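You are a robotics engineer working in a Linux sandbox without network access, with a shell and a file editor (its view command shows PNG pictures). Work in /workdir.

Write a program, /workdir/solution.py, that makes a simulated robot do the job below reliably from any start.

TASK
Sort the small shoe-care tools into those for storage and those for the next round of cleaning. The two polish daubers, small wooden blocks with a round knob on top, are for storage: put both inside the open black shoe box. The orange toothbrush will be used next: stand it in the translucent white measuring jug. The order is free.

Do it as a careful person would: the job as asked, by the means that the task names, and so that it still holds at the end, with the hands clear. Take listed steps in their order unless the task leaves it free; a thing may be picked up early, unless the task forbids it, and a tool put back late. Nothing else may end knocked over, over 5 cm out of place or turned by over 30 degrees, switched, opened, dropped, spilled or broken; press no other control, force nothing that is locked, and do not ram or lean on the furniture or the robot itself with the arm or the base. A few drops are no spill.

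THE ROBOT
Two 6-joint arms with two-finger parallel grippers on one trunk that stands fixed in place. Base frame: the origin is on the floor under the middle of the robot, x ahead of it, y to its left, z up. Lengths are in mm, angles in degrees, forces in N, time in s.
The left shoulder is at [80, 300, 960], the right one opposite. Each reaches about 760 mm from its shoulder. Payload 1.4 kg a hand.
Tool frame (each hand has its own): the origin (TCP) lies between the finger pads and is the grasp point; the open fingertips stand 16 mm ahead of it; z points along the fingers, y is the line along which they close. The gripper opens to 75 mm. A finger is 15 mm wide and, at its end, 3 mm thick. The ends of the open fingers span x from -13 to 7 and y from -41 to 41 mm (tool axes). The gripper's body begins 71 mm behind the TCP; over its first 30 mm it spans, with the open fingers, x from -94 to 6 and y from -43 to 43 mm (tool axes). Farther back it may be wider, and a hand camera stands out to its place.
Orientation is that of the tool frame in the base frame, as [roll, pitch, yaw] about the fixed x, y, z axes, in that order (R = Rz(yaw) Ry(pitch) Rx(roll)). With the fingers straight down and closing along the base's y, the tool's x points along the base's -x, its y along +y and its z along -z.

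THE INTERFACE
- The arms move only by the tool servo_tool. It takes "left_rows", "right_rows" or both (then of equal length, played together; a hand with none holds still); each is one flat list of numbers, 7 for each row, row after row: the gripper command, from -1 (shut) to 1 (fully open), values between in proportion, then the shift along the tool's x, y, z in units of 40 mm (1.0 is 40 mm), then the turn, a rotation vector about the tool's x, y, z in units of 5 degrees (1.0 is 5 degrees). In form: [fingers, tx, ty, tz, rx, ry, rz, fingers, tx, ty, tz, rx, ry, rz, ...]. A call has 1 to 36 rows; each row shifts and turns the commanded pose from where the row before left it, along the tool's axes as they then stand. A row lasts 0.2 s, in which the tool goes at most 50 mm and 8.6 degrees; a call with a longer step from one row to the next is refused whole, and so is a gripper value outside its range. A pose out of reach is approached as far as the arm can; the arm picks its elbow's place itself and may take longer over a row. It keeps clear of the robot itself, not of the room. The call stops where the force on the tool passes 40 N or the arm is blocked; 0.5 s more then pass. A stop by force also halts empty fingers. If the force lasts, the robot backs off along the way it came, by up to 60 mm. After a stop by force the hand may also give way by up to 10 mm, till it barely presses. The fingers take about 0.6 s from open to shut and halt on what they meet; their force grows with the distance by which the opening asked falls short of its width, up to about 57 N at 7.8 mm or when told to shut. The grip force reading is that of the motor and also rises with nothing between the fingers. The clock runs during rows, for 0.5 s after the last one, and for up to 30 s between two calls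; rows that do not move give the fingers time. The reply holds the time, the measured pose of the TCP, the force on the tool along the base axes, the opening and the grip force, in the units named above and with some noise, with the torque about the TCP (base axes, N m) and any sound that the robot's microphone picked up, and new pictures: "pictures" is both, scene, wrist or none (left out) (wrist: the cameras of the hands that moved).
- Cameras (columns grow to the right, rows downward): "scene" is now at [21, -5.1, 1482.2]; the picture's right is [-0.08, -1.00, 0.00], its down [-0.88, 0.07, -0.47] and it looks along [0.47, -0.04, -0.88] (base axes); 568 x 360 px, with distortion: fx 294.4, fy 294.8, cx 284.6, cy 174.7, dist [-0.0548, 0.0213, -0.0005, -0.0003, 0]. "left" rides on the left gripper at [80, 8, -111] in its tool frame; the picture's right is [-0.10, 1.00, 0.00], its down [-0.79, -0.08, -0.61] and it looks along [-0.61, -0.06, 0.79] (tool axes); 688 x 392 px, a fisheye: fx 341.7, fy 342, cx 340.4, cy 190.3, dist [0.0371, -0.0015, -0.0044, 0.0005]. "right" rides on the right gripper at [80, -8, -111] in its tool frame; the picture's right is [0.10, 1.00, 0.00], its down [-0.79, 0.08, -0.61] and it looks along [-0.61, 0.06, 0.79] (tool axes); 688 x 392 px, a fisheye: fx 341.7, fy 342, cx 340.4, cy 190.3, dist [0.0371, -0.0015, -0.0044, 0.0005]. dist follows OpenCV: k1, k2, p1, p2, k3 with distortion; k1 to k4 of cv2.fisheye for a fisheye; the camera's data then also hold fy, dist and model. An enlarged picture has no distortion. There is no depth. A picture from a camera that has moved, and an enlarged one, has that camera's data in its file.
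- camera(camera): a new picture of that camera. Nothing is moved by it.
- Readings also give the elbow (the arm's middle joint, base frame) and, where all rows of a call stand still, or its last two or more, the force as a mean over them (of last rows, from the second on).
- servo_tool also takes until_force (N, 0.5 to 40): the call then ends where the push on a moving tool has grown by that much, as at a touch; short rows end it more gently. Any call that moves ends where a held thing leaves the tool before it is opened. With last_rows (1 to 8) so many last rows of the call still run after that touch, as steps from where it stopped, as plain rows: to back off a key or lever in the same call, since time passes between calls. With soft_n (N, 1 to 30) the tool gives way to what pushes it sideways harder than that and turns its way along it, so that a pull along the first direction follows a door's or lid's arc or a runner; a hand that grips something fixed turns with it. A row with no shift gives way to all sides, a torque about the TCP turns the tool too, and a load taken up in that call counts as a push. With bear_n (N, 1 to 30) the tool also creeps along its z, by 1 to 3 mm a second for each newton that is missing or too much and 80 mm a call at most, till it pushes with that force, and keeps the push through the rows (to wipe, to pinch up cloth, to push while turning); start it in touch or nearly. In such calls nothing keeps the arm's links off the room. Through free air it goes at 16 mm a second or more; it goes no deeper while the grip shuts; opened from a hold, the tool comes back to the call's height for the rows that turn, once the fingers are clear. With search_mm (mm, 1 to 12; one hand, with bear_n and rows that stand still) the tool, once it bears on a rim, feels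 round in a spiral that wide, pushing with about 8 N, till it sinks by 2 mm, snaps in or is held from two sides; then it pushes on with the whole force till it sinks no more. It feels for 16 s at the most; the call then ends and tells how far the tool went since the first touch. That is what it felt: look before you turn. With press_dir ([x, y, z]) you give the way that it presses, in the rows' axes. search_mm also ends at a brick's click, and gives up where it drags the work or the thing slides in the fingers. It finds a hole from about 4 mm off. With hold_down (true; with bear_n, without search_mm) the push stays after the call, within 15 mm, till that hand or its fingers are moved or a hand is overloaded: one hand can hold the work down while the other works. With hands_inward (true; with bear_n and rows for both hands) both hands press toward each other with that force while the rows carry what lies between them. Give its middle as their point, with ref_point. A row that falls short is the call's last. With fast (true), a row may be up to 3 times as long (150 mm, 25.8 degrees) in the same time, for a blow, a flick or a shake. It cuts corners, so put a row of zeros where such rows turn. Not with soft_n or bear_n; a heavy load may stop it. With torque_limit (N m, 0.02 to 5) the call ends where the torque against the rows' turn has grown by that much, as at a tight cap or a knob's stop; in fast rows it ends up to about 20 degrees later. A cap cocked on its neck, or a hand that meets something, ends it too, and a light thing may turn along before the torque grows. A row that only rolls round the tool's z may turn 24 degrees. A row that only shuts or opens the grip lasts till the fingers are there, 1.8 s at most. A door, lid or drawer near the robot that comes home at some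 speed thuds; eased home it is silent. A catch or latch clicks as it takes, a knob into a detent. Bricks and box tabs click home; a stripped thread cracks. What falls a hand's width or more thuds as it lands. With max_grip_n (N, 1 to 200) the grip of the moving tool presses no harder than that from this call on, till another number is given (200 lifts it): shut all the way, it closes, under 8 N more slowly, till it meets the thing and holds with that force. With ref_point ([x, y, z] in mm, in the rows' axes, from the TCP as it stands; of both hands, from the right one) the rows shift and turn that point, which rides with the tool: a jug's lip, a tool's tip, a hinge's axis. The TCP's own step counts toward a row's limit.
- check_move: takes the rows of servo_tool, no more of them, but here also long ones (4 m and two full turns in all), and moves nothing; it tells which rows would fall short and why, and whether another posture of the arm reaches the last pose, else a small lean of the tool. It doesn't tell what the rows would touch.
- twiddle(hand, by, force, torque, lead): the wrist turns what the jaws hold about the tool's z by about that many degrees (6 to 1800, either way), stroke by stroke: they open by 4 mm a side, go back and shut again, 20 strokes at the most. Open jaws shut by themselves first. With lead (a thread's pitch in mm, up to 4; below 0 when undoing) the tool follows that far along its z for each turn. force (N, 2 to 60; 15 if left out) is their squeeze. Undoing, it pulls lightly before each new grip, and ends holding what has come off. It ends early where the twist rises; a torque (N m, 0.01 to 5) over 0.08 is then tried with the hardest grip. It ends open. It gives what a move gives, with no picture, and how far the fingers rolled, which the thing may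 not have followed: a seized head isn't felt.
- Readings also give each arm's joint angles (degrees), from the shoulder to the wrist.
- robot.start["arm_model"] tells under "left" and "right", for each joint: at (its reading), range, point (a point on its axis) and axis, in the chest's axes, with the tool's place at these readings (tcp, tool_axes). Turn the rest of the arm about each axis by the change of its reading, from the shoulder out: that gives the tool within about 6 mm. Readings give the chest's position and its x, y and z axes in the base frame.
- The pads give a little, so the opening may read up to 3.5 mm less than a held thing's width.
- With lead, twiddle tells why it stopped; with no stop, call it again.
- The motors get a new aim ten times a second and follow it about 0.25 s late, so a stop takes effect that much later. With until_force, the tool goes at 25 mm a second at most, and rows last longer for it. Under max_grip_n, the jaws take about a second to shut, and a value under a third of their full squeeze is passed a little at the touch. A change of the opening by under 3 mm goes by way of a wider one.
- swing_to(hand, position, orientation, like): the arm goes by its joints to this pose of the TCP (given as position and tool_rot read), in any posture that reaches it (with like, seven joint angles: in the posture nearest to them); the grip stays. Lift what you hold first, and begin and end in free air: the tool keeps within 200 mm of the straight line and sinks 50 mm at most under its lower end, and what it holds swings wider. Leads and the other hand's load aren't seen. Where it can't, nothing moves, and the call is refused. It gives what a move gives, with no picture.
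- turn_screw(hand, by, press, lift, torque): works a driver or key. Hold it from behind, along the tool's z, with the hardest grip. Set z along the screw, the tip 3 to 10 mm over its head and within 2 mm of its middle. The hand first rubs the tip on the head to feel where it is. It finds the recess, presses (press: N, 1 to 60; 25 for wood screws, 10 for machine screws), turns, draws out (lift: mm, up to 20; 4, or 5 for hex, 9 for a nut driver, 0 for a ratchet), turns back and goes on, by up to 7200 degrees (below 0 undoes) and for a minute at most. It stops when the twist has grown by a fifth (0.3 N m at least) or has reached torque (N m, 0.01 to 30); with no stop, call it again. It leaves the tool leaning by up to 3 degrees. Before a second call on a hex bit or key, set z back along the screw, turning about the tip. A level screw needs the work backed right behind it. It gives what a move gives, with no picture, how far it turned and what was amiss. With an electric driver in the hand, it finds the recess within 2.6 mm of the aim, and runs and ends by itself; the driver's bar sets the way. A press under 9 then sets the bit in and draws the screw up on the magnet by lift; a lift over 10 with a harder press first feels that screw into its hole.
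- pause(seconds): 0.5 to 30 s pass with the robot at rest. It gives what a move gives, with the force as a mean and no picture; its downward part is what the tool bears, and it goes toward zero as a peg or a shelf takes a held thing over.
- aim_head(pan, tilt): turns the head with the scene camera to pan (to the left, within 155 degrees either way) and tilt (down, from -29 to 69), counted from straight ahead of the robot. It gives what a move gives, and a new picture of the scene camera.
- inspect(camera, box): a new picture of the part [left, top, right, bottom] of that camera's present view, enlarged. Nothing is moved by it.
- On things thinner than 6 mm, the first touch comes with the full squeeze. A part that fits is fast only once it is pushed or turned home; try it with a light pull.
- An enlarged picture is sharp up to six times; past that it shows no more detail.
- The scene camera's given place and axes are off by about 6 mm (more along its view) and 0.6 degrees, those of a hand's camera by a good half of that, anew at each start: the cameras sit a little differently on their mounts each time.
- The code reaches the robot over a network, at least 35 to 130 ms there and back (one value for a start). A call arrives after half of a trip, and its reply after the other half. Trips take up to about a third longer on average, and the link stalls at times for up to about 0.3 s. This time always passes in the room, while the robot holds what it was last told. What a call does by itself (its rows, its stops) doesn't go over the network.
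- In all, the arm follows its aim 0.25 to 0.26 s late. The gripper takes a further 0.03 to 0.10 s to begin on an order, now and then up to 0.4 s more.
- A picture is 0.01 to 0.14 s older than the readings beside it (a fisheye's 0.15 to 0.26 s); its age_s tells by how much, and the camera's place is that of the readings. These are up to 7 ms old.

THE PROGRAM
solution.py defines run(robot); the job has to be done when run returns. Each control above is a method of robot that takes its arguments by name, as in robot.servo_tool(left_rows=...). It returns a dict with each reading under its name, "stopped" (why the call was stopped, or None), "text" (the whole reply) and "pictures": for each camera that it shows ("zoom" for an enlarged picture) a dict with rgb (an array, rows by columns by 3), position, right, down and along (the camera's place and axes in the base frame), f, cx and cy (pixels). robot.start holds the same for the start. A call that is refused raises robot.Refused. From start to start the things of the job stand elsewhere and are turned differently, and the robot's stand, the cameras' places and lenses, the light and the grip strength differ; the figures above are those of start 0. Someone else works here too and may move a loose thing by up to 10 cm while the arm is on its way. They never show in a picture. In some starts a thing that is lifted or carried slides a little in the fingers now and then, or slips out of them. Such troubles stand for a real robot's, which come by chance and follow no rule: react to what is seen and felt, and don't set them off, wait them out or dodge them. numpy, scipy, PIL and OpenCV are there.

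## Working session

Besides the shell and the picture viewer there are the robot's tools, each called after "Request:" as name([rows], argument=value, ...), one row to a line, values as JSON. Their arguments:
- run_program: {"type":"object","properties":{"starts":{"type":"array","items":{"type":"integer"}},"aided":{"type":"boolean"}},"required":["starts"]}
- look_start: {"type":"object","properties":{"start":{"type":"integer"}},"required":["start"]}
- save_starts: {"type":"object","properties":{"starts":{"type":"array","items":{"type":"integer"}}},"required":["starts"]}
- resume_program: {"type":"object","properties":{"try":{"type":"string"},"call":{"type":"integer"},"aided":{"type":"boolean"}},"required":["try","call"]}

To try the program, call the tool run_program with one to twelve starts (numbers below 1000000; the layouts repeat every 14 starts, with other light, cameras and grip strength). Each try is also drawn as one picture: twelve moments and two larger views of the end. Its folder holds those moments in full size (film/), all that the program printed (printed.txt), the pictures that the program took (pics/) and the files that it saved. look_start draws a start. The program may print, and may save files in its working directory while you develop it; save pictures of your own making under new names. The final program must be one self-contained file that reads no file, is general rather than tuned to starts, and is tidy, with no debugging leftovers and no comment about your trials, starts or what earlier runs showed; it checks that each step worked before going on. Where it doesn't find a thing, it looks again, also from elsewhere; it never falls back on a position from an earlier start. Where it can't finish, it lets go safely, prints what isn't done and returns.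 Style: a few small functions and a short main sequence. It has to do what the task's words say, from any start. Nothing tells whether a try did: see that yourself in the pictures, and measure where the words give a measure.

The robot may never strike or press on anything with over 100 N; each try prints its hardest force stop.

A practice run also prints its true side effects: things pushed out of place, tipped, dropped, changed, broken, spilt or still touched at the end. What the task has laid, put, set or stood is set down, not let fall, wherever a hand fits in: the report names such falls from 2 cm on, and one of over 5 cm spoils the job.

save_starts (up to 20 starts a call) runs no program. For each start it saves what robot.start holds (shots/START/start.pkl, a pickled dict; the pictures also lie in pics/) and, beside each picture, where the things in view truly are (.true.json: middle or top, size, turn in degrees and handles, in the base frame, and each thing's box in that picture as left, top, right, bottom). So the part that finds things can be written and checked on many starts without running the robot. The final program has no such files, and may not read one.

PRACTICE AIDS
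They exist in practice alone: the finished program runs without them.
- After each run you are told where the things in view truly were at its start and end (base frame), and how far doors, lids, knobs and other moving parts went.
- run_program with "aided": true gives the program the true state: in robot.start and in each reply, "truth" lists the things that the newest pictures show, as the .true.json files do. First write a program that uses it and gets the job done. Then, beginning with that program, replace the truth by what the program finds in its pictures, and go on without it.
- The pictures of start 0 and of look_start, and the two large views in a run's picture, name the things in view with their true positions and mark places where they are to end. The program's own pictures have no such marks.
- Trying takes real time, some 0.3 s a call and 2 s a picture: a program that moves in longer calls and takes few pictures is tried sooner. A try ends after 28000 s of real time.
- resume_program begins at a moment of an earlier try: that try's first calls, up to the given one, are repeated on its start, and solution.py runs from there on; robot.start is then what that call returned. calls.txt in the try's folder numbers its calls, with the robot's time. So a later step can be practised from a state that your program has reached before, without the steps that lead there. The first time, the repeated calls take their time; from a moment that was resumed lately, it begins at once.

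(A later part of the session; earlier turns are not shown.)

View /workdir/dev/m0.png

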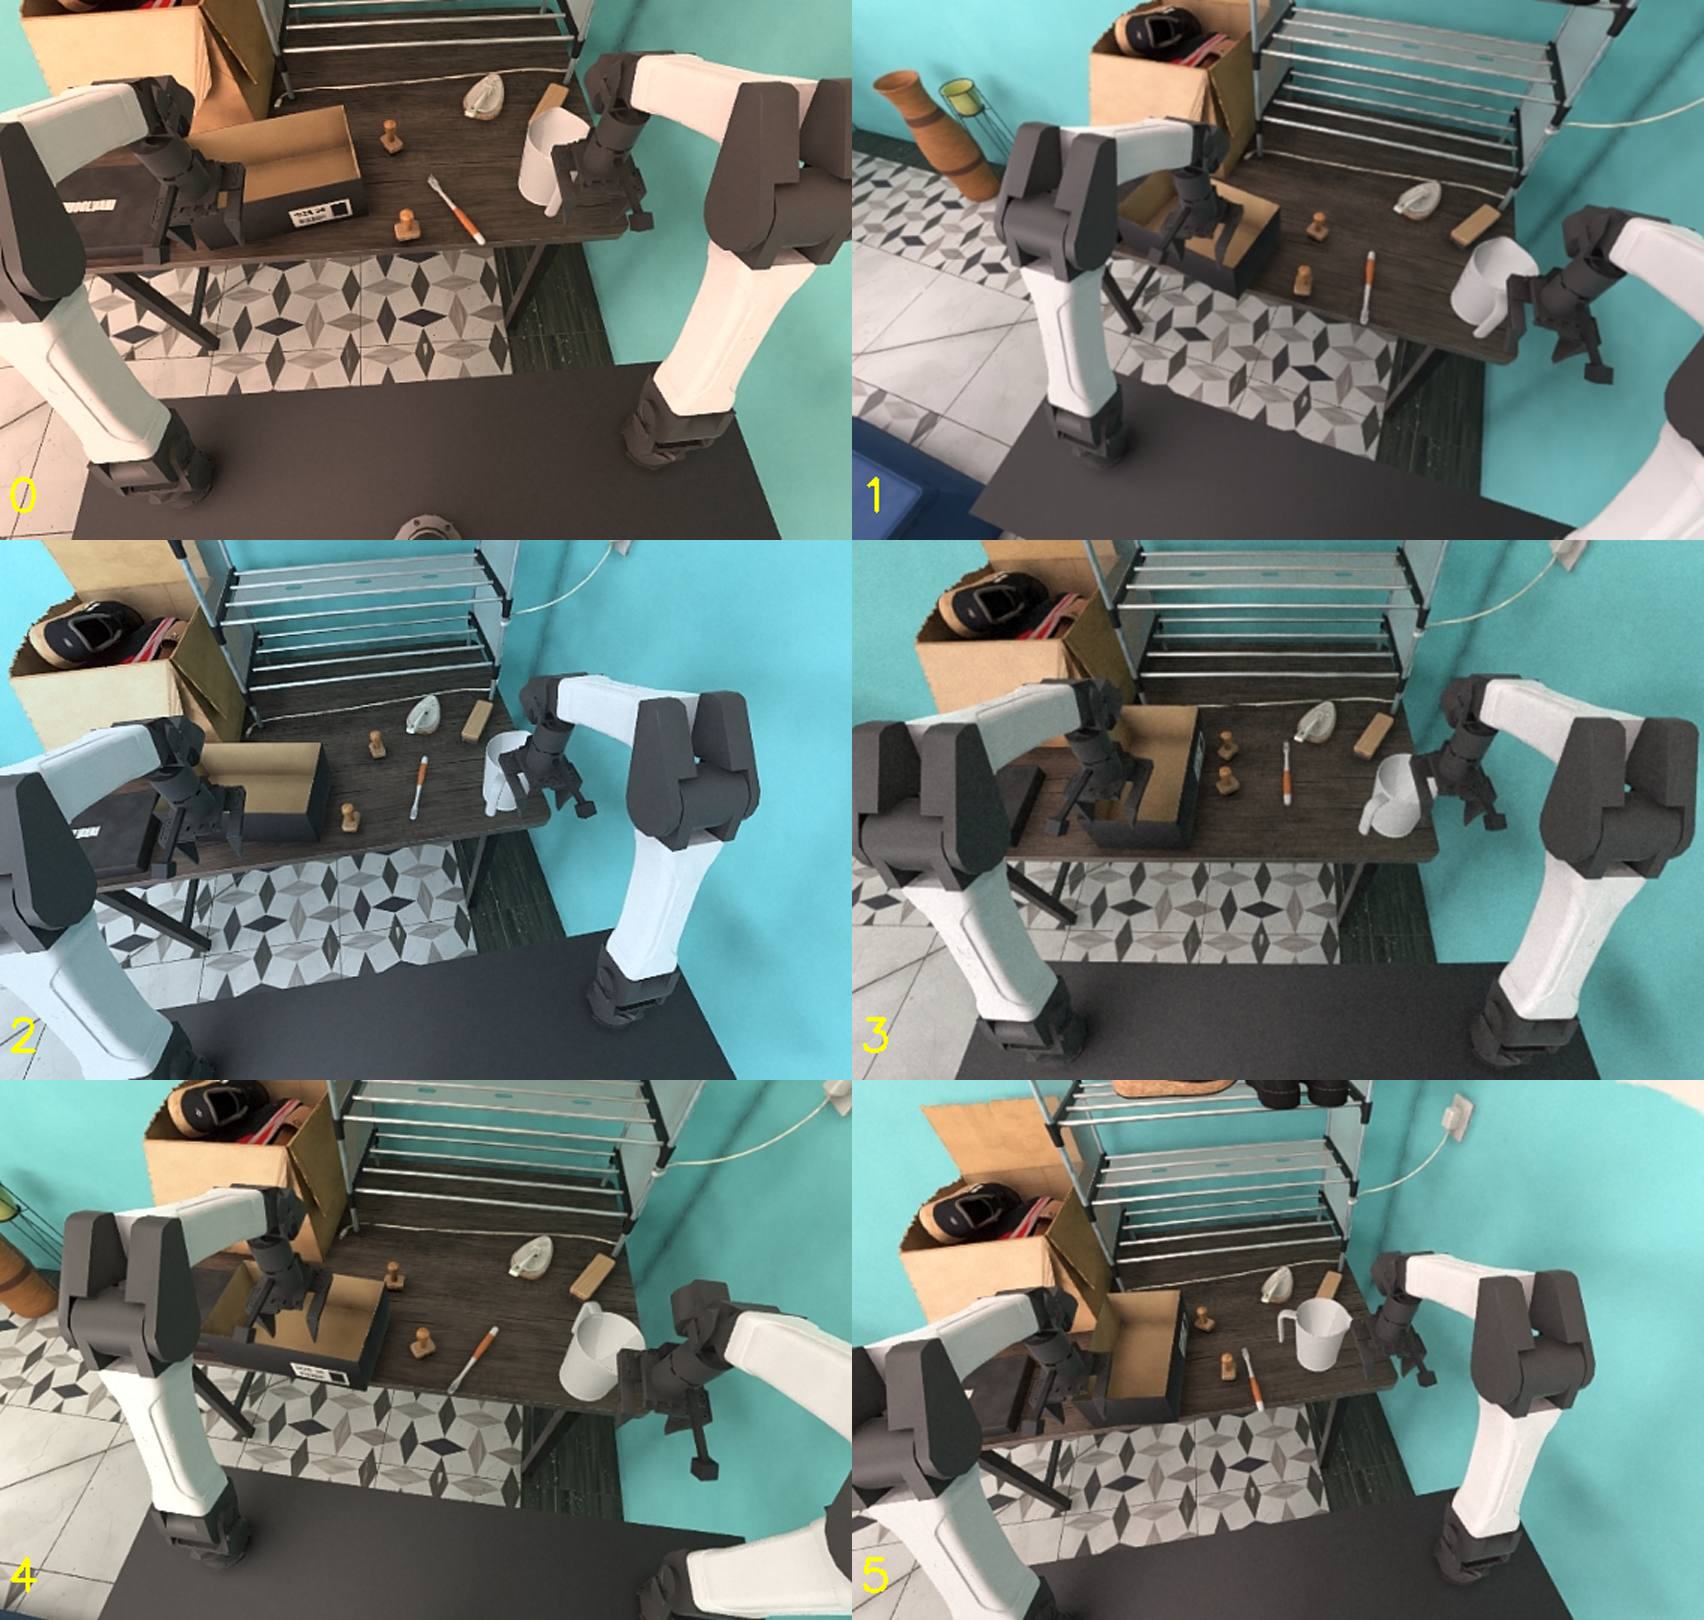

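View /workdir/dev/m6.png

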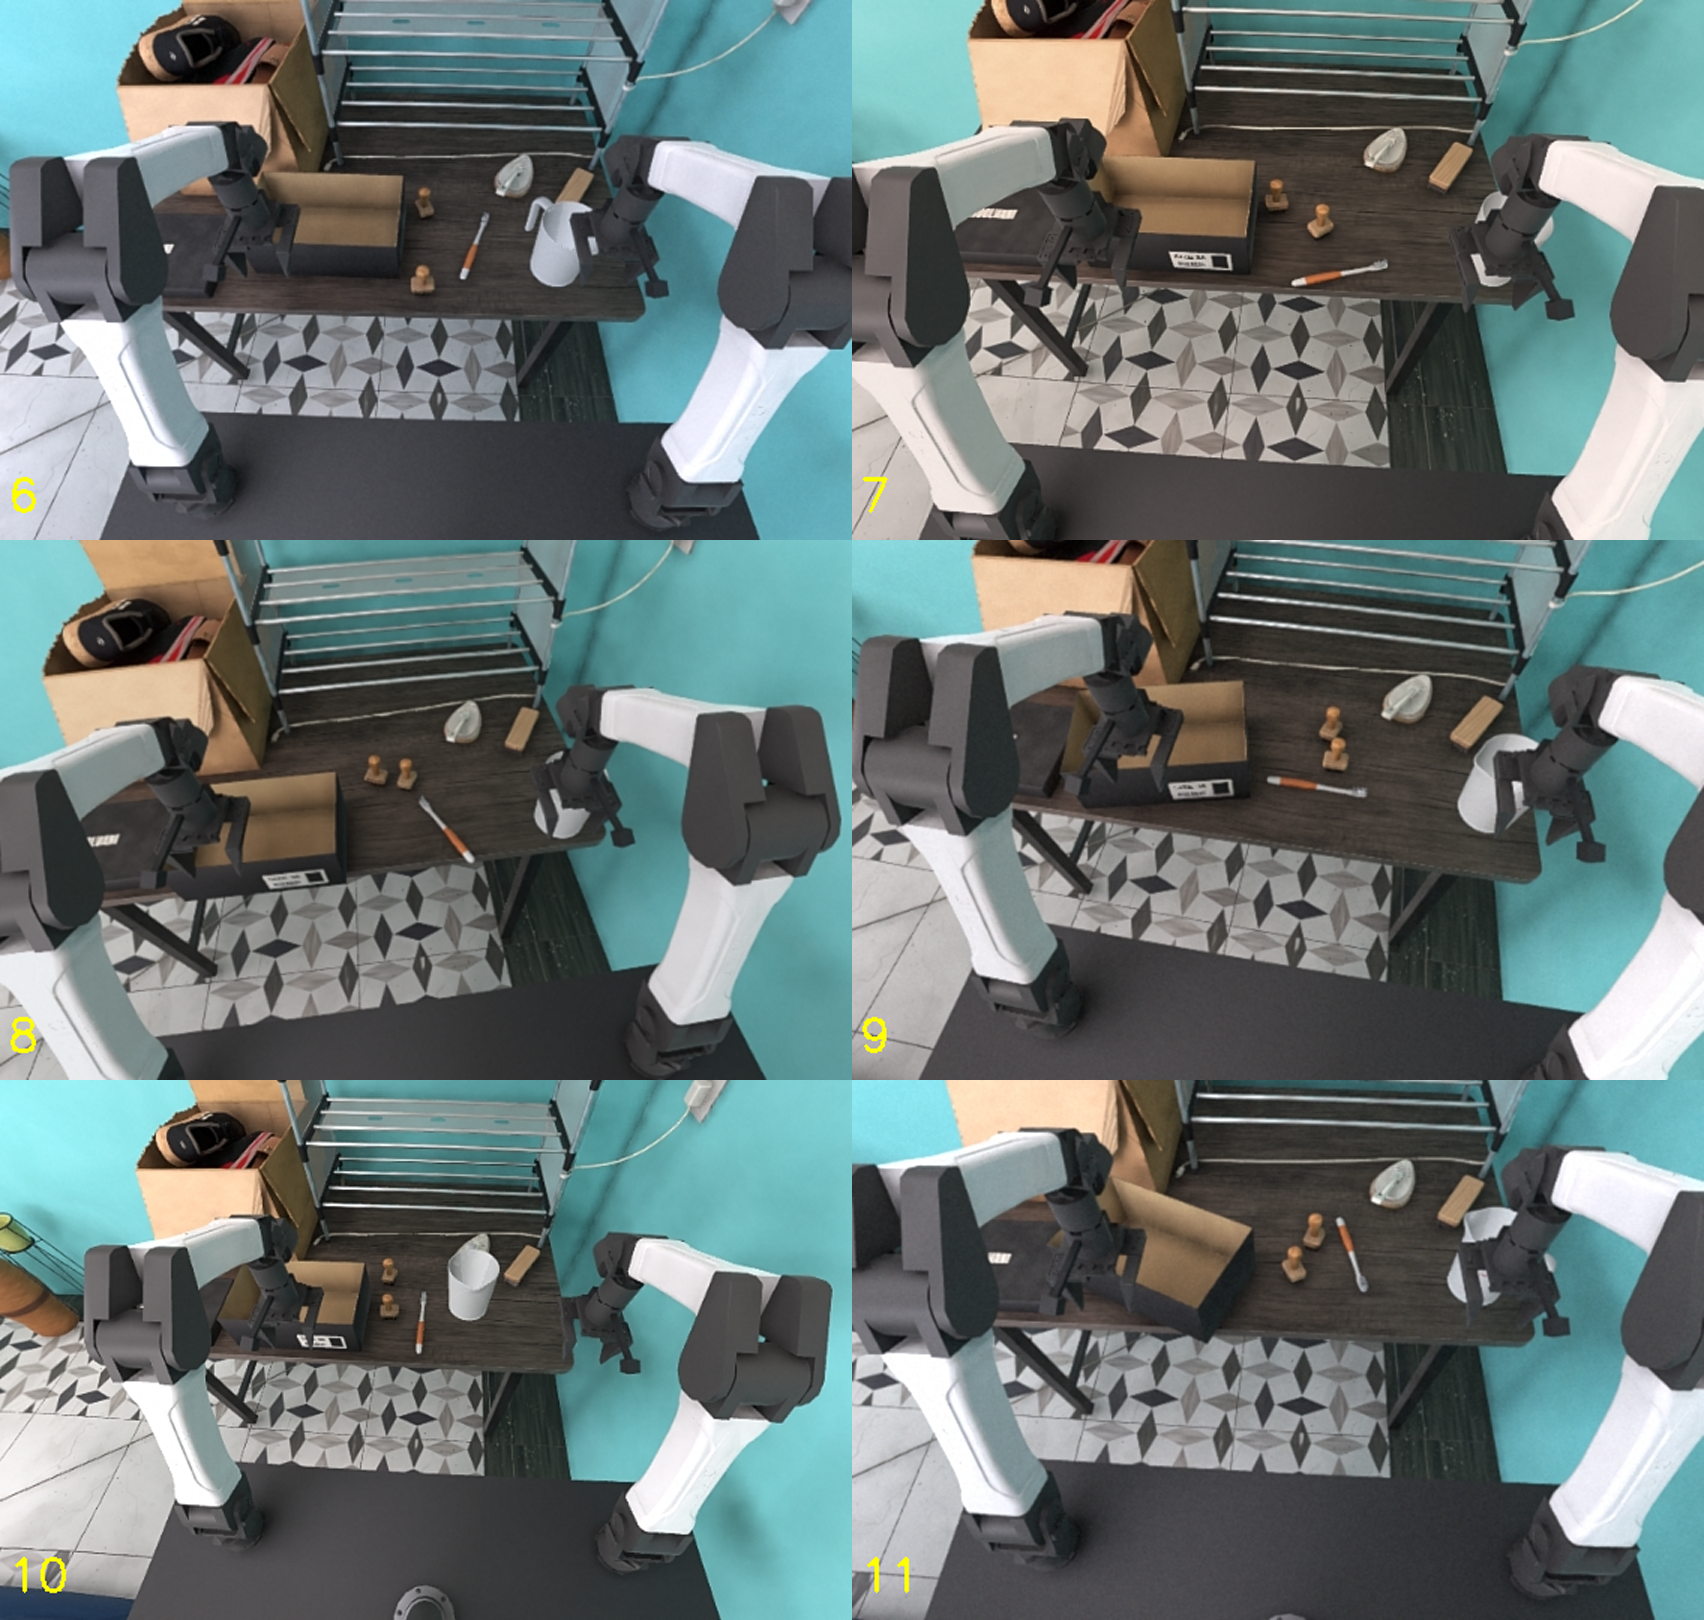

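View /workdir/dev/m12.png

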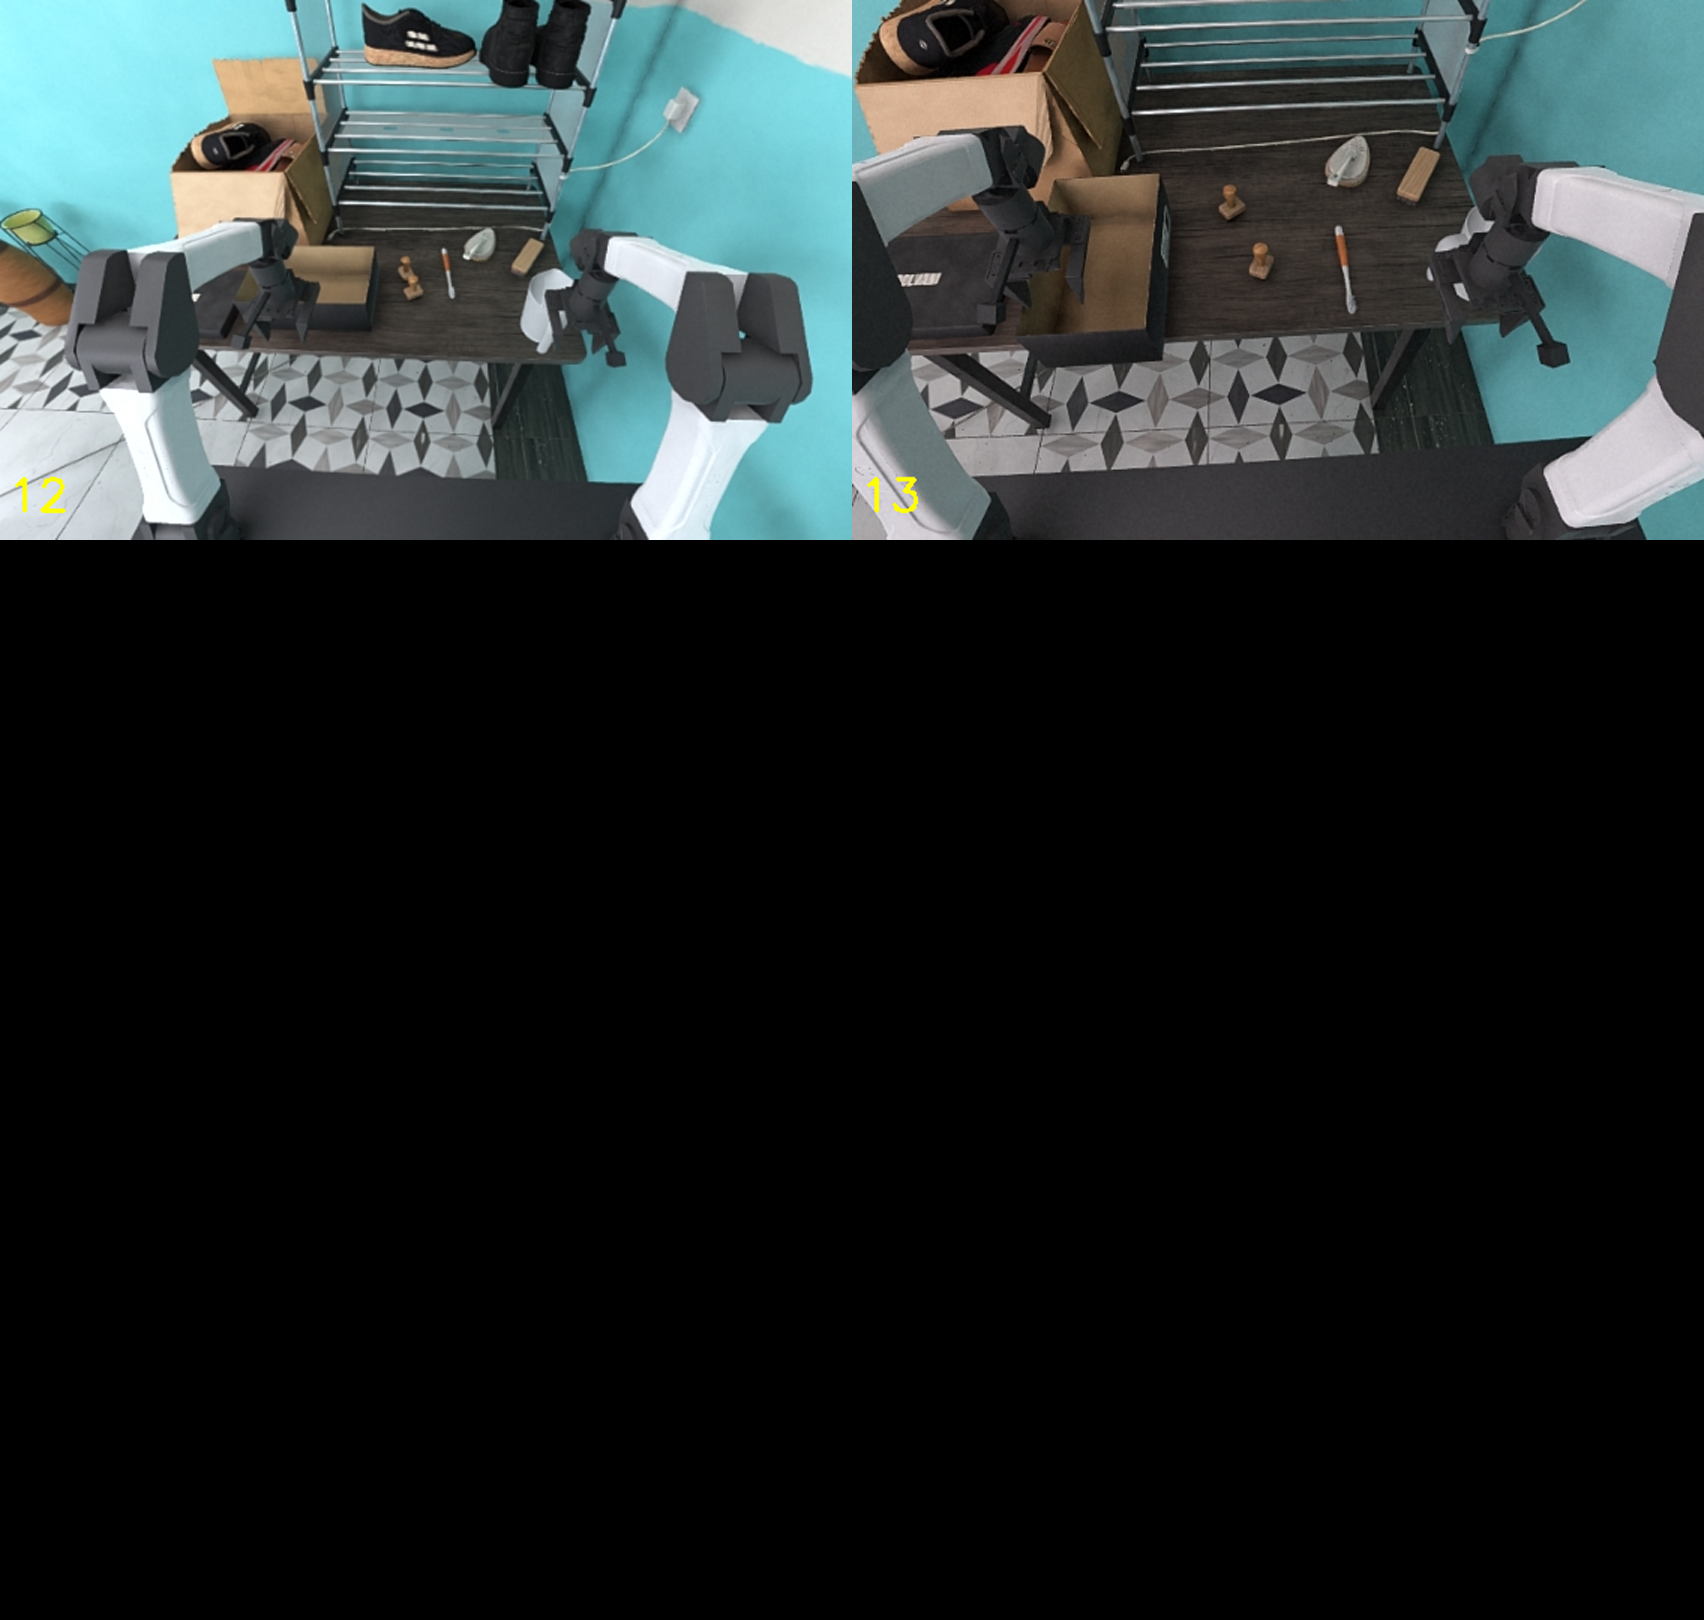

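```bash
cd /workdir; cat > dev/tr.py <<'E'
import json,pickle
for s in range(14):
    T={}
    for c in ('scene','left','right'):
        for t in json.load(open(f'shots/{s}/pics/000_{c}.true.json'))['things']:
            T.setdefault(t['name'],t)
    d=pickle.load(open(f'shots/{s}/start.pkl','rb'))
    print('---',s,d['left_position'],d['right_position'],d['chest position'],d['scene']['position'] if 'scene' in d else '')
    for n,t in sorted(T.items()):
        print('  ',n,t['centre'],t.get('size',''),t.get('yaw',''),t.get('tilt',''),t.get('foot_top_z',''),t.get('handles',''))
E
python3 dev/tr.py
```

```text
--- 0 [396.7, 302.4, 885.2] [397.2, -299.5, 884.3] [0.2, -0.2, 960.0] 
   black polish dauber [464.0, -1.0, 790.0] [46.0, 34.0, 80.0] -83.0 0 [750.0, 830.0] 
   box lid [560.0, 620.0, 768.0] [319.0, 199.0, 36.0] -90.0 0 [750.0, 786.0] 
   brown polish dauber [686.0, 21.0, 790.0] [46.0, 34.0, 80.0] 33.0 0 [750.0, 830.0] 
   front box flap [730.0, 485.0, 954.0]     [[701.0, 496.0, 884.0]]
   measuring jug [553.0, -283.0, 822.0] [173.0, 120.0, 145.0] 172.0 0 [750.0, 895.0] [[473.0, -273.0, 830.0]]
   scrubber handle [761.0, -171.0, 803.0]     [[757.0, -169.0, 804.0]]
   shoe box [584.0, 243.0, 808.0] [311.0, 191.0, 116.0] -79.0 0 [750.0, 866.0] 
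   toothbrush [518.0, -98.0, 758.0] [190.0, 15.0, 17.0] 29.0 0 [750.0, 767.0] [[485.0, -116.0, 754.0]]
   white scrubber [828.0, -205.0, 778.0] [130.0, 73.0, 19.0] -27.0 0 [768.0, 787.0] 
   wooden shoe brush [765.0, -335.0, 767.0] [145.0, 46.0, 34.0] -32.0 0 [750.0, 784.0] 
--- 1 [396.8, 298.8, 885.2] [397.6, -297.3, 884.2] [0.1, -0.0, 960.0] 
   black polish dauber [475.0, 112.0, 790.0] [46.0, 34.0, 80.0] -171.0 0 [750.0, 830.0] 
   brown polish dauber [626.0, 121.0, 790.0] [46.0, 34.0, 80.0] -107.0 0 [750.0, 830.0] 
   front box flap [730.0, 585.0, 954.0]     [[701.0, 596.0, 884.0]]
   measuring jug [540.0, -249.0, 822.0] [173.0, 120.0, 145.0] 179.0 0 [750.0, 895.0] [[460.0, -247.0, 830.0]]
   scrubber handle [761.0, -71.0, 803.0]     [[757.0, -69.0, 804.0]]
   shoe box [528.0, 371.0, 808.0] [311.0, 191.0, 116.0] 80.0 0 [750.0, 866.0] 
   toothbrush [528.0, -21.0, 758.0] [190.0, 15.0, 17.0] -174.0 0 [750.0, 767.0] [[566.0, -17.0, 754.0]]
   wooden shoe brush [765.0, -235.0, 767.0] [145.0, 46.0, 34.0] -32.0 0 [750.0, 784.0] 
--- 2 [397.2, 297.5, 884.9] [396.8, -302.0, 884.3] [0.1, 0.2, 960.0] 
   black polish dauber [501.0, 69.0, 790.0] [46.0, 34.0, 80.0] 166.0 0 [750.0, 830.0] 
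   box lid [560.0, 670.0, 768.0] [319.0, 199.0, 36.0] -90.0 0 [750.0, 786.0] 
   brown polish dauber [705.0, -9.0, 790.0] [46.0, 34.0, 80.0] -170.0 0 [750.0, 830.0] 
   front box flap [730.0, 535.0, 954.0]     [[701.0, 546.0, 884.0]]
   measuring jug [523.0, -284.0, 822.0] [173.0, 120.0, 145.0] 141.0 0 [750.0, 895.0] [[460.0, -233.0, 830.0]]
   scrubber handle [761.0, -121.0, 803.0]     [[757.0, -119.0, 804.0]]
   shoe box [593.0, 280.0, 808.0] [311.0, 191.0, 116.0] 80.0 0 [750.0, 866.0] 
   toothbrush [586.0, -97.0, 758.0] [190.0, 15.0, 17.0] 162.0 0 [750.0, 767.0] [[622.0, -109.0, 754.0]]
   wooden shoe brush [765.0, -285.0, 767.0] [145.0, 46.0, 34.0] -32.0 0 [750.0, 784.0] 
--- 3 [397.0, 300.0, 889.4] [401.1, -300.2, 888.7] [0.1, 0.1, 959.9] 
   black polish dauber [560.0, 116.0, 790.0] [46.0, 34.0, 80.0] -59.0 0 [750.0, 830.0] 
   box lid [510.0, 720.0, 768.0] [319.0, 199.0, 36.0] -90.0 0 [750.0, 786.0] 
   brown polish dauber [664.0, 122.0, 790.0] [46.0, 34.0, 80.0] -35.0 0 [750.0, 830.0] 
   front box flap [680.0, 585.0, 954.0]     [[651.0, 596.0, 884.0]]
   measuring jug [481.0, -236.0, 822.0] [173.0, 120.0, 145.0] 126.0 0 [750.0, 895.0] [[434.0, -171.0, 830.0]]
   scrubber handle [711.0, -71.0, 803.0]     [[707.0, -69.0, 804.0]]
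   scrubber pad [771.0, -101.0, 759.0]     
   shoe box [565.0, 282.0, 808.0] [311.0, 191.0, 116.0] -1.0 0 [750.0, 866.0] 
   toothbrush [615.0, -18.0, 758.0] [190.0, 15.0, 17.0] 1.0 0 [750.0, 767.0] [[577.0, -19.0, 754.0]]
   white scrubber [778.0, -105.0, 778.0] [130.0, 73.0, 19.0] -27.0 0 [768.0, 787.0] 
   wooden shoe brush [715.0, -235.0, 767.0] [145.0, 46.0, 34.0] -32.0 0 [750.0, 784.0] 
--- 4 [397.8, 301.0, 887.6] [304.9, -298.0, 885.6] [0.2, 0.0, 960.0] 
   black polish dauber [471.0, 78.0, 790.0] [46.0, 34.0, 80.0] 126.0 0 [750.0, 830.0] 
   box lid [510.0, 670.0, 768.0] [319.0, 199.0, 36.0] -90.0 0 [750.0, 786.0] 
   brown polish dauber [637.0, 167.0, 790.0] [46.0, 34.0, 80.0] -88.0 0 [750.0, 830.0] 
   front box flap [680.0, 535.0, 954.0]     [[651.0, 546.0, 884.0]]
   measuring jug [470.0, -252.0, 822.0] [173.0, 120.0, 145.0] 13.0 0 [750.0, 895.0] [[548.0, -233.0, 830.0]]
   shoe box [473.0, 325.0, 808.0] [311.0, 191.0, 116.0] -94.0 0 [750.0, 866.0] 
   toothbrush [470.0, -29.0, 758.0] [190.0, 15.0, 17.0] 153.0 0 [750.0, 767.0] [[504.0, -46.0, 754.0]]
   wooden shoe brush [715.0, -285.0, 767.0] [145.0, 46.0, 34.0] -32.0 0 [750.0, 784.0] 
--- 5 [398.4, 299.5, 885.1] [394.2, -299.9, 884.3] [0.2, -0.2, 959.9] 
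   black polish dauber [534.0, 20.0, 790.0] [46.0, 34.0, 80.0] -6.0 0 [750.0, 830.0] 
   box lid [560.0, 670.0, 768.0] [319.0, 199.0, 36.0] -90.0 0 [750.0, 786.0] 
   brown polish dauber [695.0, 71.0, 790.0] [46.0, 34.0, 80.0] 52.0 0 [750.0, 830.0] 
   front box flap [730.0, 535.0, 954.0]     [[701.0, 546.0, 884.0]]
   measuring jug [566.0, -191.0, 822.0] [173.0, 120.0, 145.0] 65.0 0 [750.0, 895.0] [[599.0, -118.0, 830.0]]
   scrubber handle [761.0, -121.0, 803.0]     [[757.0, -119.0, 804.0]]
   shoe box [592.0, 226.0, 808.0] [311.0, 191.0, 116.0] -6.0 0 [750.0, 866.0] 
   toothbrush [516.0, -33.0, 758.0] [190.0, 15.0, 17.0] 6.0 0 [750.0, 767.0] [[478.0, -37.0, 754.0]]
   wooden shoe brush [765.0, -285.0, 767.0] [145.0, 46.0, 34.0] -32.0 0 [750.0, 784.0] 
--- 6 [398.5, 301.5, 885.8] [397.5, -300.0, 884.2] [0.1, 0.1, 960.2] 
   black polish dauber [444.0, 24.0, 790.0] [46.0, 34.0, 80.0] -87.0 0 [750.0, 830.0] 
   box lid [510.0, 620.0, 768.0] [319.0, 199.0, 36.0] -90.0 0 [750.0, 786.0] 
   brown polish dauber [651.0, 26.0, 790.0] [46.0, 34.0, 80.0] 21.0 0 [750.0, 830.0] 
   front box flap [680.0, 485.0, 954.0]     [[651.0, 496.0, 884.0]]
   measuring jug [521.0, -251.0, 822.0] [173.0, 120.0, 145.0] 33.0 0 [750.0, 895.0] [[588.0, -207.0, 830.0]]
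   scrubber handle [711.0, -171.0, 803.0]     [[707.0, -169.0, 804.0]]
   scrubber pad [771.0, -201.0, 759.0]     
   shoe box [567.0, 227.0, 808.0] [311.0, 191.0, 116.0] 89.0 0 [750.0, 866.0] 
   toothbrush [560.0, -90.0, 758.0] [190.0, 15.0, 17.0] -19.0 0 [750.0, 767.0] [[524.0, -78.0, 754.0]]
   white scrubber [778.0, -205.0, 778.0] [130.0, 73.0, 19.0] -27.0 0 [768.0, 787.0] 
   wooden shoe brush [715.0, -335.0, 767.0] [145.0, 46.0, 34.0] -32.0 0 [750.0, 784.0] 
--- 7 [393.8, 301.3, 891.6] [399.1, -299.8, 884.3] [0.0, 0.1, 960.1] 
   black polish dauber [624.0, -47.0, 790.0] [46.0, 34.0, 80.0] -54.0 0 [750.0, 830.0] 
   box lid [610.0, 620.0, 768.0] [319.0, 199.0, 36.0] -90.0 0 [750.0, 786.0] 
   brown polish dauber [683.0, 44.0, 790.0] [46.0, 34.0, 80.0] 102.0 0 [750.0, 830.0] 
   front box flap [780.0, 485.0, 954.0]     [[751.0, 496.0, 884.0]]
   measuring jug [581.0, -378.0, 822.0] [173.0, 120.0, 145.0] -21.0 0 [750.0, 895.0] [[656.0, -407.0, 830.0]]
   scrubber handle [811.0, -171.0, 803.0]     [[807.0, -169.0, 804.0]]
   shoe box [610.0, 240.0, 808.0] [311.0, 191.0, 116.0] -90.0 0 [750.0, 866.0] 
   toothbrush [526.0, -87.0, 758.0] [190.0, 15.0, 17.0] -73.0 0 [750.0, 767.0] [[515.0, -51.0, 754.0]]
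   wooden shoe brush [815.0, -335.0, 767.0] [145.0, 46.0, 34.0] -32.0 0 [750.0, 784.0] 
--- 8 [399.2, 302.3, 885.1] [393.5, -301.9, 884.6] [-0.1, -0.0, 960.1] 
   black polish dauber [644.0, -36.0, 790.0] [46.0, 34.0, 80.0] 156.0 0 [750.0, 830.0] 
   box lid [560.0, 620.0, 768.0] [319.0, 199.0, 36.0] -90.0 0 [750.0, 786.0] 
   brown polish dauber [664.0, 31.0, 790.0] [46.0, 34.0, 80.0] 67.0 0 [750.0, 830.0] 
   front box flap [730.0, 485.0, 954.0]     [[701.0, 496.0, 884.0]]
   measuring jug [518.0, -357.0, 822.0] [173.0, 120.0, 145.0] -43.0 0 [750.0, 895.0] [[577.0, -412.0, 830.0]]
   scrubber handle [761.0, -171.0, 803.0]     [[757.0, -169.0, 804.0]]
   shoe box [512.0, 261.0, 808.0] [311.0, 191.0, 116.0] -91.0 0 [750.0, 866.0] 
   toothbrush [512.0, -102.0, 758.0] [190.0, 15.0, 17.0] 26.0 0 [750.0, 767.0] [[478.0, -119.0, 754.0]]
   wooden shoe brush [765.0, -335.0, 767.0] [145.0, 46.0, 34.0] -32.0 0 [750.0, 784.0] 
--- 9 [393.9, 297.3, 889.3] [398.2, -299.3, 884.5] [-0.1, -0.1, 959.9] 
   black polish dauber [571.0, -10.0, 790.0] [46.0, 34.0, 80.0] -91.0 0 [750.0, 830.0] 
   box lid [510.0, 670.0, 768.0] [319.0, 199.0, 36.0] -90.0 0 [750.0, 786.0] 
   brown polish dauber [646.0, 7.0, 790.0] [46.0, 34.0, 80.0] 162.0 0 [750.0, 830.0] 
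   charging lead plug [795.0, 331.0, 753.0] [32.0, 11.0, 7.0] 165.0 0 [750.0, 757.0] 
   front box flap [680.0, 535.0, 954.0]     [[651.0, 546.0, 884.0]]
   measuring jug [524.0, -312.0, 822.0] [173.0, 120.0, 145.0] -83.0 0 [750.0, 895.0] [[534.0, -391.0, 830.0]]
   scrubber handle [711.0, -121.0, 803.0]     [[707.0, -119.0, 804.0]]
   scrubber pad [771.0, -151.0, 759.0]     
   shoe box [530.0, 310.0, 808.0] [311.0, 191.0, 116.0] -76.0 0 [750.0, 866.0] 
   toothbrush [518.0, 19.0, 758.0] [190.0, 15.0, 17.0] -91.0 0 [750.0, 767.0] [[518.0, 57.0, 754.0]]
   white scrubber [778.0, -155.0, 778.0] [130.0, 73.0, 19.0] -27.0 0 [768.0, 787.0] 
   wooden shoe brush [715.0, -285.0, 767.0] [145.0, 46.0, 34.0] -32.0 0 [750.0, 784.0] 
--- 10 [398.8, 299.6, 886.1] [397.2, -300.4, 884.7] [0.0, -0.1, 959.8] 
   black polish dauber [579.0, 125.0, 790.0] [46.0, 34.0, 80.0] -84.0 0 [750.0, 830.0] 
   brown polish dauber [701.0, 137.0, 790.0] [46.0, 34.0, 80.0] -11.0 0 [750.0, 830.0] 
   front box flap [730.0, 585.0, 954.0]     [[701.0, 596.0, 884.0]]
   measuring jug [640.0, -79.0, 822.0] [173.0, 120.0, 145.0] 3.0 0 [750.0, 895.0] [[720.0, -75.0, 830.0]]
   scrubber handle [761.0, -71.0, 803.0]     [[757.0, -69.0, 804.0]]
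   shoe box [560.0, 340.0, 808.0] [311.0, 191.0, 116.0] -90.0 0 [750.0, 866.0] 
   toothbrush [561.0, 41.0, 758.0] [190.0, 15.0, 17.0] -1.0 0 [750.0, 767.0] [[523.0, 42.0, 754.0]]
   wooden shoe brush [765.0, -235.0, 767.0] [145.0, 46.0, 34.0] -32.0 0 [750.0, 784.0] 
--- 11 [398.7, 302.1, 886.2] [398.0, -299.6, 884.5] [0.1, -0.2, 960.1] 
   black polish dauber [566.0, 12.0, 790.0] [46.0, 34.0, 80.0] -155.0 0 [750.0, 830.0] 
   box lid [560.0, 620.0, 768.0] [319.0, 199.0, 36.0] -90.0 0 [750.0, 786.0] 
   brown polish dauber [649.0, -25.0, 790.0] [46.0, 34.0, 80.0] -19.0 0 [750.0, 830.0] 
   front box flap [730.0, 485.0, 954.0]     [[701.0, 496.0, 884.0]]
   measuring jug [558.0, -351.0, 822.0] [173.0, 120.0, 145.0] -123.0 0 [750.0, 895.0] [[515.0, -419.0, 830.0]]
   scrubber handle [761.0, -171.0, 803.0]     [[757.0, -169.0, 804.0]]
   shoe box [557.0, 267.0, 808.0] [311.0, 191.0, 116.0] 67.0 0 [750.0, 866.0] 
   toothbrush [628.0, -101.0, 758.0] [190.0, 15.0, 17.0] -166.0 0 [750.0, 767.0] [[665.0, -92.0, 754.0]]
   white scrubber [828.0, -205.0, 778.0] [130.0, 73.0, 19.0] -27.0 0 [768.0, 787.0] 
   wooden shoe brush [765.0, -335.0, 767.0] [145.0, 46.0, 34.0] -32.0 0 [750.0, 784.0] 
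--- 12 [397.9, 299.2, 884.7] [396.9, -299.4, 884.3] [0.1, -0.0, 960.0] 
   black polish dauber [617.0, 48.0, 790.0] [46.0, 34.0, 80.0] -61.0 0 [750.0, 830.0] 
   box lid [560.0, 670.0, 768.0] [319.0, 199.0, 36.0] -90.0 0 [750.0, 786.0] 
   brown polish dauber [685.0, 73.0, 790.0] [46.0, 34.0, 80.0] -152.0 0 [750.0, 830.0] 
   front box flap [730.0, 535.0, 954.0]     [[701.0, 546.0, 884.0]]
   measuring jug [521.0, -281.0, 822.0] [173.0, 120.0, 145.0] 166.0 0 [750.0, 895.0] [[443.0, -262.0, 830.0]]
   scrubber handle [761.0, -121.0, 803.0]     [[757.0, -119.0, 804.0]]
   shoe box [593.0, 306.0, 808.0] [311.0, 191.0, 116.0] 91.0 0 [750.0, 866.0] 
   toothbrush [711.0, -47.0, 758.0] [190.0, 15.0, 17.0] -173.0 0 [750.0, 767.0] [[749.0, -42.0, 754.0]]
   wooden shoe brush [765.0, -285.0, 767.0] [145.0, 46.0, 34.0] -32.0 0 [750.0, 784.0] 
--- 13 [397.5, 301.6, 885.1] [305.9, -300.0, 884.1] [-0.0, 0.1, 959.9] 
   black polish dauber [510.0, -3.0, 790.0] [46.0, 34.0, 80.0] 157.0 0 [750.0, 830.0] 
   box lid [510.0, 620.0, 768.0] [319.0, 199.0, 36.0] -90.0 0 [750.0, 786.0] 
   brown polish dauber [648.0, 49.0, 790.0] [46.0, 34.0, 80.0] -53.0 0 [750.0, 830.0] 
   charging lead plug [795.0, 281.0, 753.0] [32.0, 11.0, 7.0] 165.0 0 [750.0, 757.0] 
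   front box flap [680.0, 485.0, 954.0]     [[651.0, 496.0, 884.0]]
   measuring jug [470.0, -372.0, 822.0] [173.0, 120.0, 145.0] 96.0 0 [750.0, 895.0] [[462.0, -293.0, 830.0]]
   scrubber handle [711.0, -171.0, 803.0]     [[707.0, -169.0, 804.0]]
   shoe box [503.0, 263.0, 808.0] [311.0, 191.0, 116.0] 1.0 0 [750.0, 866.0] 
   toothbrush [510.0, -155.0, 758.0] [190.0, 15.0, 17.0] -180.0 0 [750.0, 767.0] [[548.0, -155.0, 754.0]]
   wooden shoe brush [715.0, -335.0, 767.0] [145.0, 46.0, 34.0] -32.0 0 [750.0, 784.0] 
```

```bash
cd /workdir; cat > solution.py <<'E'
import numpy as np, pickle, cv2
from scipy.spatial.transform import Rotation as Rot
np.set_printoptions(precision=1, suppress=True, linewidth=150)
def pose(r,h): return np.array(r[h+'_position'],float), Rot.from_euler('xyz',r[h+'_tool_rot'],degrees=True).as_matrix()
def rows(p,R,p1,R1,g,step=30,turn=6):
    rv=Rot.from_matrix(R.T@R1).as_rotvec()
    n=int(max(1,np.ceil(np.linalg.norm(p1-p)/step),np.ceil(np.degrees(np.linalg.norm(rv))/turn)))
    out=[]
    for i in range(n):
        Ri=R@Rot.from_rotvec(rv*i/n).as_matrix()
        out+= [g,*(Ri.T@(p1-p)/n/40),*(np.degrees(rv)/n/5)]
    return [float(v) for v in out]
def proj(c,P):
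    d=np.array(P)-c['position']; x,y,z=d@c['right'],d@c['down'],d@c['along']
    return c['cx']+c['f']*x/z, c['cy']+c['f']*y/z
def show(r,h): print(h,r['time_s'],r[h+'_position'],r[h+'_tool_rot'],r[h+'_ft_force'],r[h+'_joint angles'],r['stopped'])
DOWN=np.diag([-1.,1,-1])
def run(robot):
    r=robot.start
    T={t['name']:t for t in r['truth']} if isinstance(r['truth'],list) else r['truth']
    print(type(r['truth']),list(T))
    for h,s in (('left',1),('right',-1)):
        p,R=pose(r,h)
        r=robot.servo_tool(**{h+'_rows':rows(p,R,p+[0,0,120],R,1)}); print('cmd',p+[0,0,120]); show(r,h)
        p,R=pose(r,h)
        r=robot.servo_tool(**{h+'_rows':rows(p,R,np.array([270,s*330,1010.]),DOWN,1)}); show(r,h)
        for k in range(3):
            r=robot.servo_tool(**{h+'_rows':[1,0,0,0,0,0,0]}); show(r,h)
        for k in range(4):
            r=robot.servo_tool(**{h+'_rows':[1,0.05,0,0,0,0,0]}); show(r,h)
    print(r['text'])
    r=robot.aim_head(pan=0,tilt=52); print(r['text'])
    c=r['pictures']['scene']
    z=robot.inspect(camera='scene',box=[130,70,440,250]); print(z['text']); print({k:(v if k!='rgb' else v.shape) for k,v in z['pictures']['zoom'].items()})
    for n,w in (('black polish dauber',22),('brown polish dauber',22),('toothbrush',40),('measuring jug',55)):
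        u,v=proj(c,T[n]['centre'])
        z=robot.inspect(camera='scene',box=[int(u-w),int(v-w),int(u+w),int(v+w)]); print({k:(v if k!='rgb' else v.shape) for k,v in z['pictures']['zoom'].items()})
    # side views of the gripper
    h='right'
    p,R=pose(r,h)
    r=robot.servo_tool(right_rows=rows(p,R,np.array([450,-100,1000.]),DOWN,1),pictures='both'); show(r,h)
    p,R=pose(r,h)
    R1=Rot.from_euler('z',90,degrees=True).as_matrix()@DOWN
    R1=Rot.from_euler('y',-50,degrees=True).as_matrix()@R1
    r=robot.servo_tool(right_rows=rows(p,R,np.array([500,-0,1100.]),R1,1),pictures='both'); show(r,h)
    u,v=proj(c,pose(r,h)[0]+pose(r,h)[1]@[0,0,-70])
    z=robot.inspect(camera='scene',box=[int(u-90),int(max(v-90,0)),int(u+90),int(v+90)])
    print(robot.check_move(right_rows=[1,0,0,10,0,0,0]))
E
```

```text
(no output)
```

Request:
run_program(starts=[0], aided=true)

```text
start 0: the program ran to its end; ended at 22 s after 28 calls; force stops 0; side effects: none; picture: runs/002_start0/film.png
truly, at the start (base frame, mm): black polish dauber middle [464.0, -1.0, 790.0], turned -83.0 degrees; shoe box middle [584.0, 243.0, 808.0], turned -79.0 degrees; brown polish dauber middle [686.0, 21.0, 790.0], turned 33.0 degrees; toothbrush middle [518.0, -98.0, 758.0], turned 29.0 degrees; measuring jug middle [553.0, -283.0, 822.0], turned 172.0 degrees; box lid middle [560.0, 620.0, 768.0], turned -90.0 degrees; front box flap middle [730.0, 485.0, 954.0], turned to 0.1 degrees (shut -245.0, open 0.0); wooden shoe brush middle [765.0, -335.0, 767.0], turned -32.0 degrees; scrubber handle middle [761.0, -171.0, 803.0], turned to 14.9 degrees (shut 0.0, open 80.0); white scrubber middle [828.0, -205.0, 778.0], turned -27.0 degrees
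truly, at the end (base frame, mm): black polish dauber middle [464.0, -1.0, 790.0], turned -83.0 degrees; shoe box middle [584.0, 243.0, 808.0], turned -79.0 degrees; brown polish dauber middle [686.0, 21.0, 790.0], turned 33.0 degrees; toothbrush middle [518.0, -98.0, 758.0], turned 29.0 degrees; measuring jug middle [553.0, -283.0, 822.0], turned 172.0 degrees; scrubber handle middle [761.0, -171.0, 803.0], turned to 14.9 degrees (shut 0.0, open 80.0)
truly, parts that move: front box flap turns from -245 (shut) to 0 (open) degrees: 0.1 at the start, 0.1 to 0.1 on the way, 0.1 at the end; scrubber handle turns from 0 (shut) to 80 (open) degrees: 14.9 at the start, 14.9 to 14.9 on the way, 14.9 at the end
 own
{'position': array([  32.8,   -0.1, 1495. ]), 'right': array([-0., -1.,  0.]), 'down': array([-0.8,  0. , -0.6]), 'along': array([ 0.6, -0. , -0.8]), 'f': 529.3, 'cx': 282.9, 'cy': 205.6, 'age_s': 0.106, 'rgb': (357, 568, 3)}
{'position': array([  32.8,   -0.1, 1495. ]), 'right': array([-0., -1.,  0.]), 'down': array([-0.8,  0. , -0.6]), 'along': array([ 0.6, -0. , -0.8]), 'f': 2385.0, 'cx': 288.8, 'cy': -91.2, 'age_s': 0.106, 'rgb': (357, 568, 3)}
{'position': array([  32.8,   -0.1, 1495. ]), 'right': array([-0., -1.,  0.]), 'down': array([-0.8,  0. , -0.6]), 'along': array([ 0.6, -0. , -0.8]), 'f': 2389.6, 'cx': 337.6, 'cy': 379.1, 'age_s': 0.086, 'rgb': (357, 568, 3)}
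{'position': array([  32.8,   -0.1, 1495. ]), 'right': array([-0., -1.,  0.]), 'down': array([-0.8,  0. , -0.6]), 'along': array([ 0.6, -0. , -0.8]), 'f': 1310.7, 'cx': 138.7, 'cy': 74.2, 'age_s': 0.086, 'rgb': (357, 568, 3)}
{'position': array([  32.8,   -0.1, 1495. ]), 'right': array([-0., -1.,  0.]), 'down': array([-0.8,  0. , -0.6]), 'along': array([ 0.6, -0. , -0.8]), 'f': 942.9, 'cx': -32.1, 'cy': 174.1, 'age_s': 0.1, 'rgb': (357, 568, 3)}
right 20.8 [392.3, -168.8, 1003.4] [179.4, 0.5, 180.0] [-4.8, -1.7, -3.0] [19.1, 29.2, 0.0, 62.2, 87.8, 89.7, 19.0] None
right 21.6 [393.6, -163.7, 1005.3] [-179.5, 1.8, -177.4] [-4.0, -1.6, -2.8] [20.5, 29.4, 0.0, 61.3, 87.7, 91.1, 18.0] None
{'stopped': None, 'text': 'every row is in reach', 'every row is in reach': '', 'truth': [{'name': 'black polish dauber', 'centre': [464.0, -1.0, 790.0], 'size': [46.0, 34.0, 80.0], 'yaw': -83.0, 'tilt': 0, 'foot_top_z': [750.0, 830.0]}, {'name': 'shoe box', 'centre': [584.0, 243.0, 808.0], 'size': [311.0, 191.0, 116.0], 'yaw': -79.0, 'tilt': 0, 'foot_top_z': [750.0, 866.0]}, {'name': 'brown polish dauber', 'centre': [686.0, 21.0, 790.0], 'size': [46.0, 34.0, 80.0], 'yaw': 33.0, 'tilt': 0, 'foot_top_z': [750.0, 830.0]}, {'name': 'toothbrush', 'centre': [518.0, -98.0, 758.0], 'size': [190.0, 15.0, 17.0], 'yaw': 29.0, 'tilt': 0, 'foot_top_z': [750.0, 767.0], 'handles': [[485.0, -116.0, 754.0]]}, {'name': 'measuring jug', 'centre': [553.0, -283.0, 822.0], 'size': [173.0, 120.0, 145.0], 'yaw': 172.0, 'tilt': 0, 'foot_top_z': [750.0, 895.0], 'handles': [[473.0, -273.0, 830.0]]}, {'name': 'scrubber handle', 'centre': [761.0, -171.0, 803.0], 'handles': [[757.0, -169.0, 804.0]], 'moves': 'turns', 'axis': [0.45, 0.89, 0.0], 'pivot': [824.0, -203.0, 783.0], 'now': 14.9, 'shut_open': [0.0, 80.0]}], 'pictures':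 {}}
```

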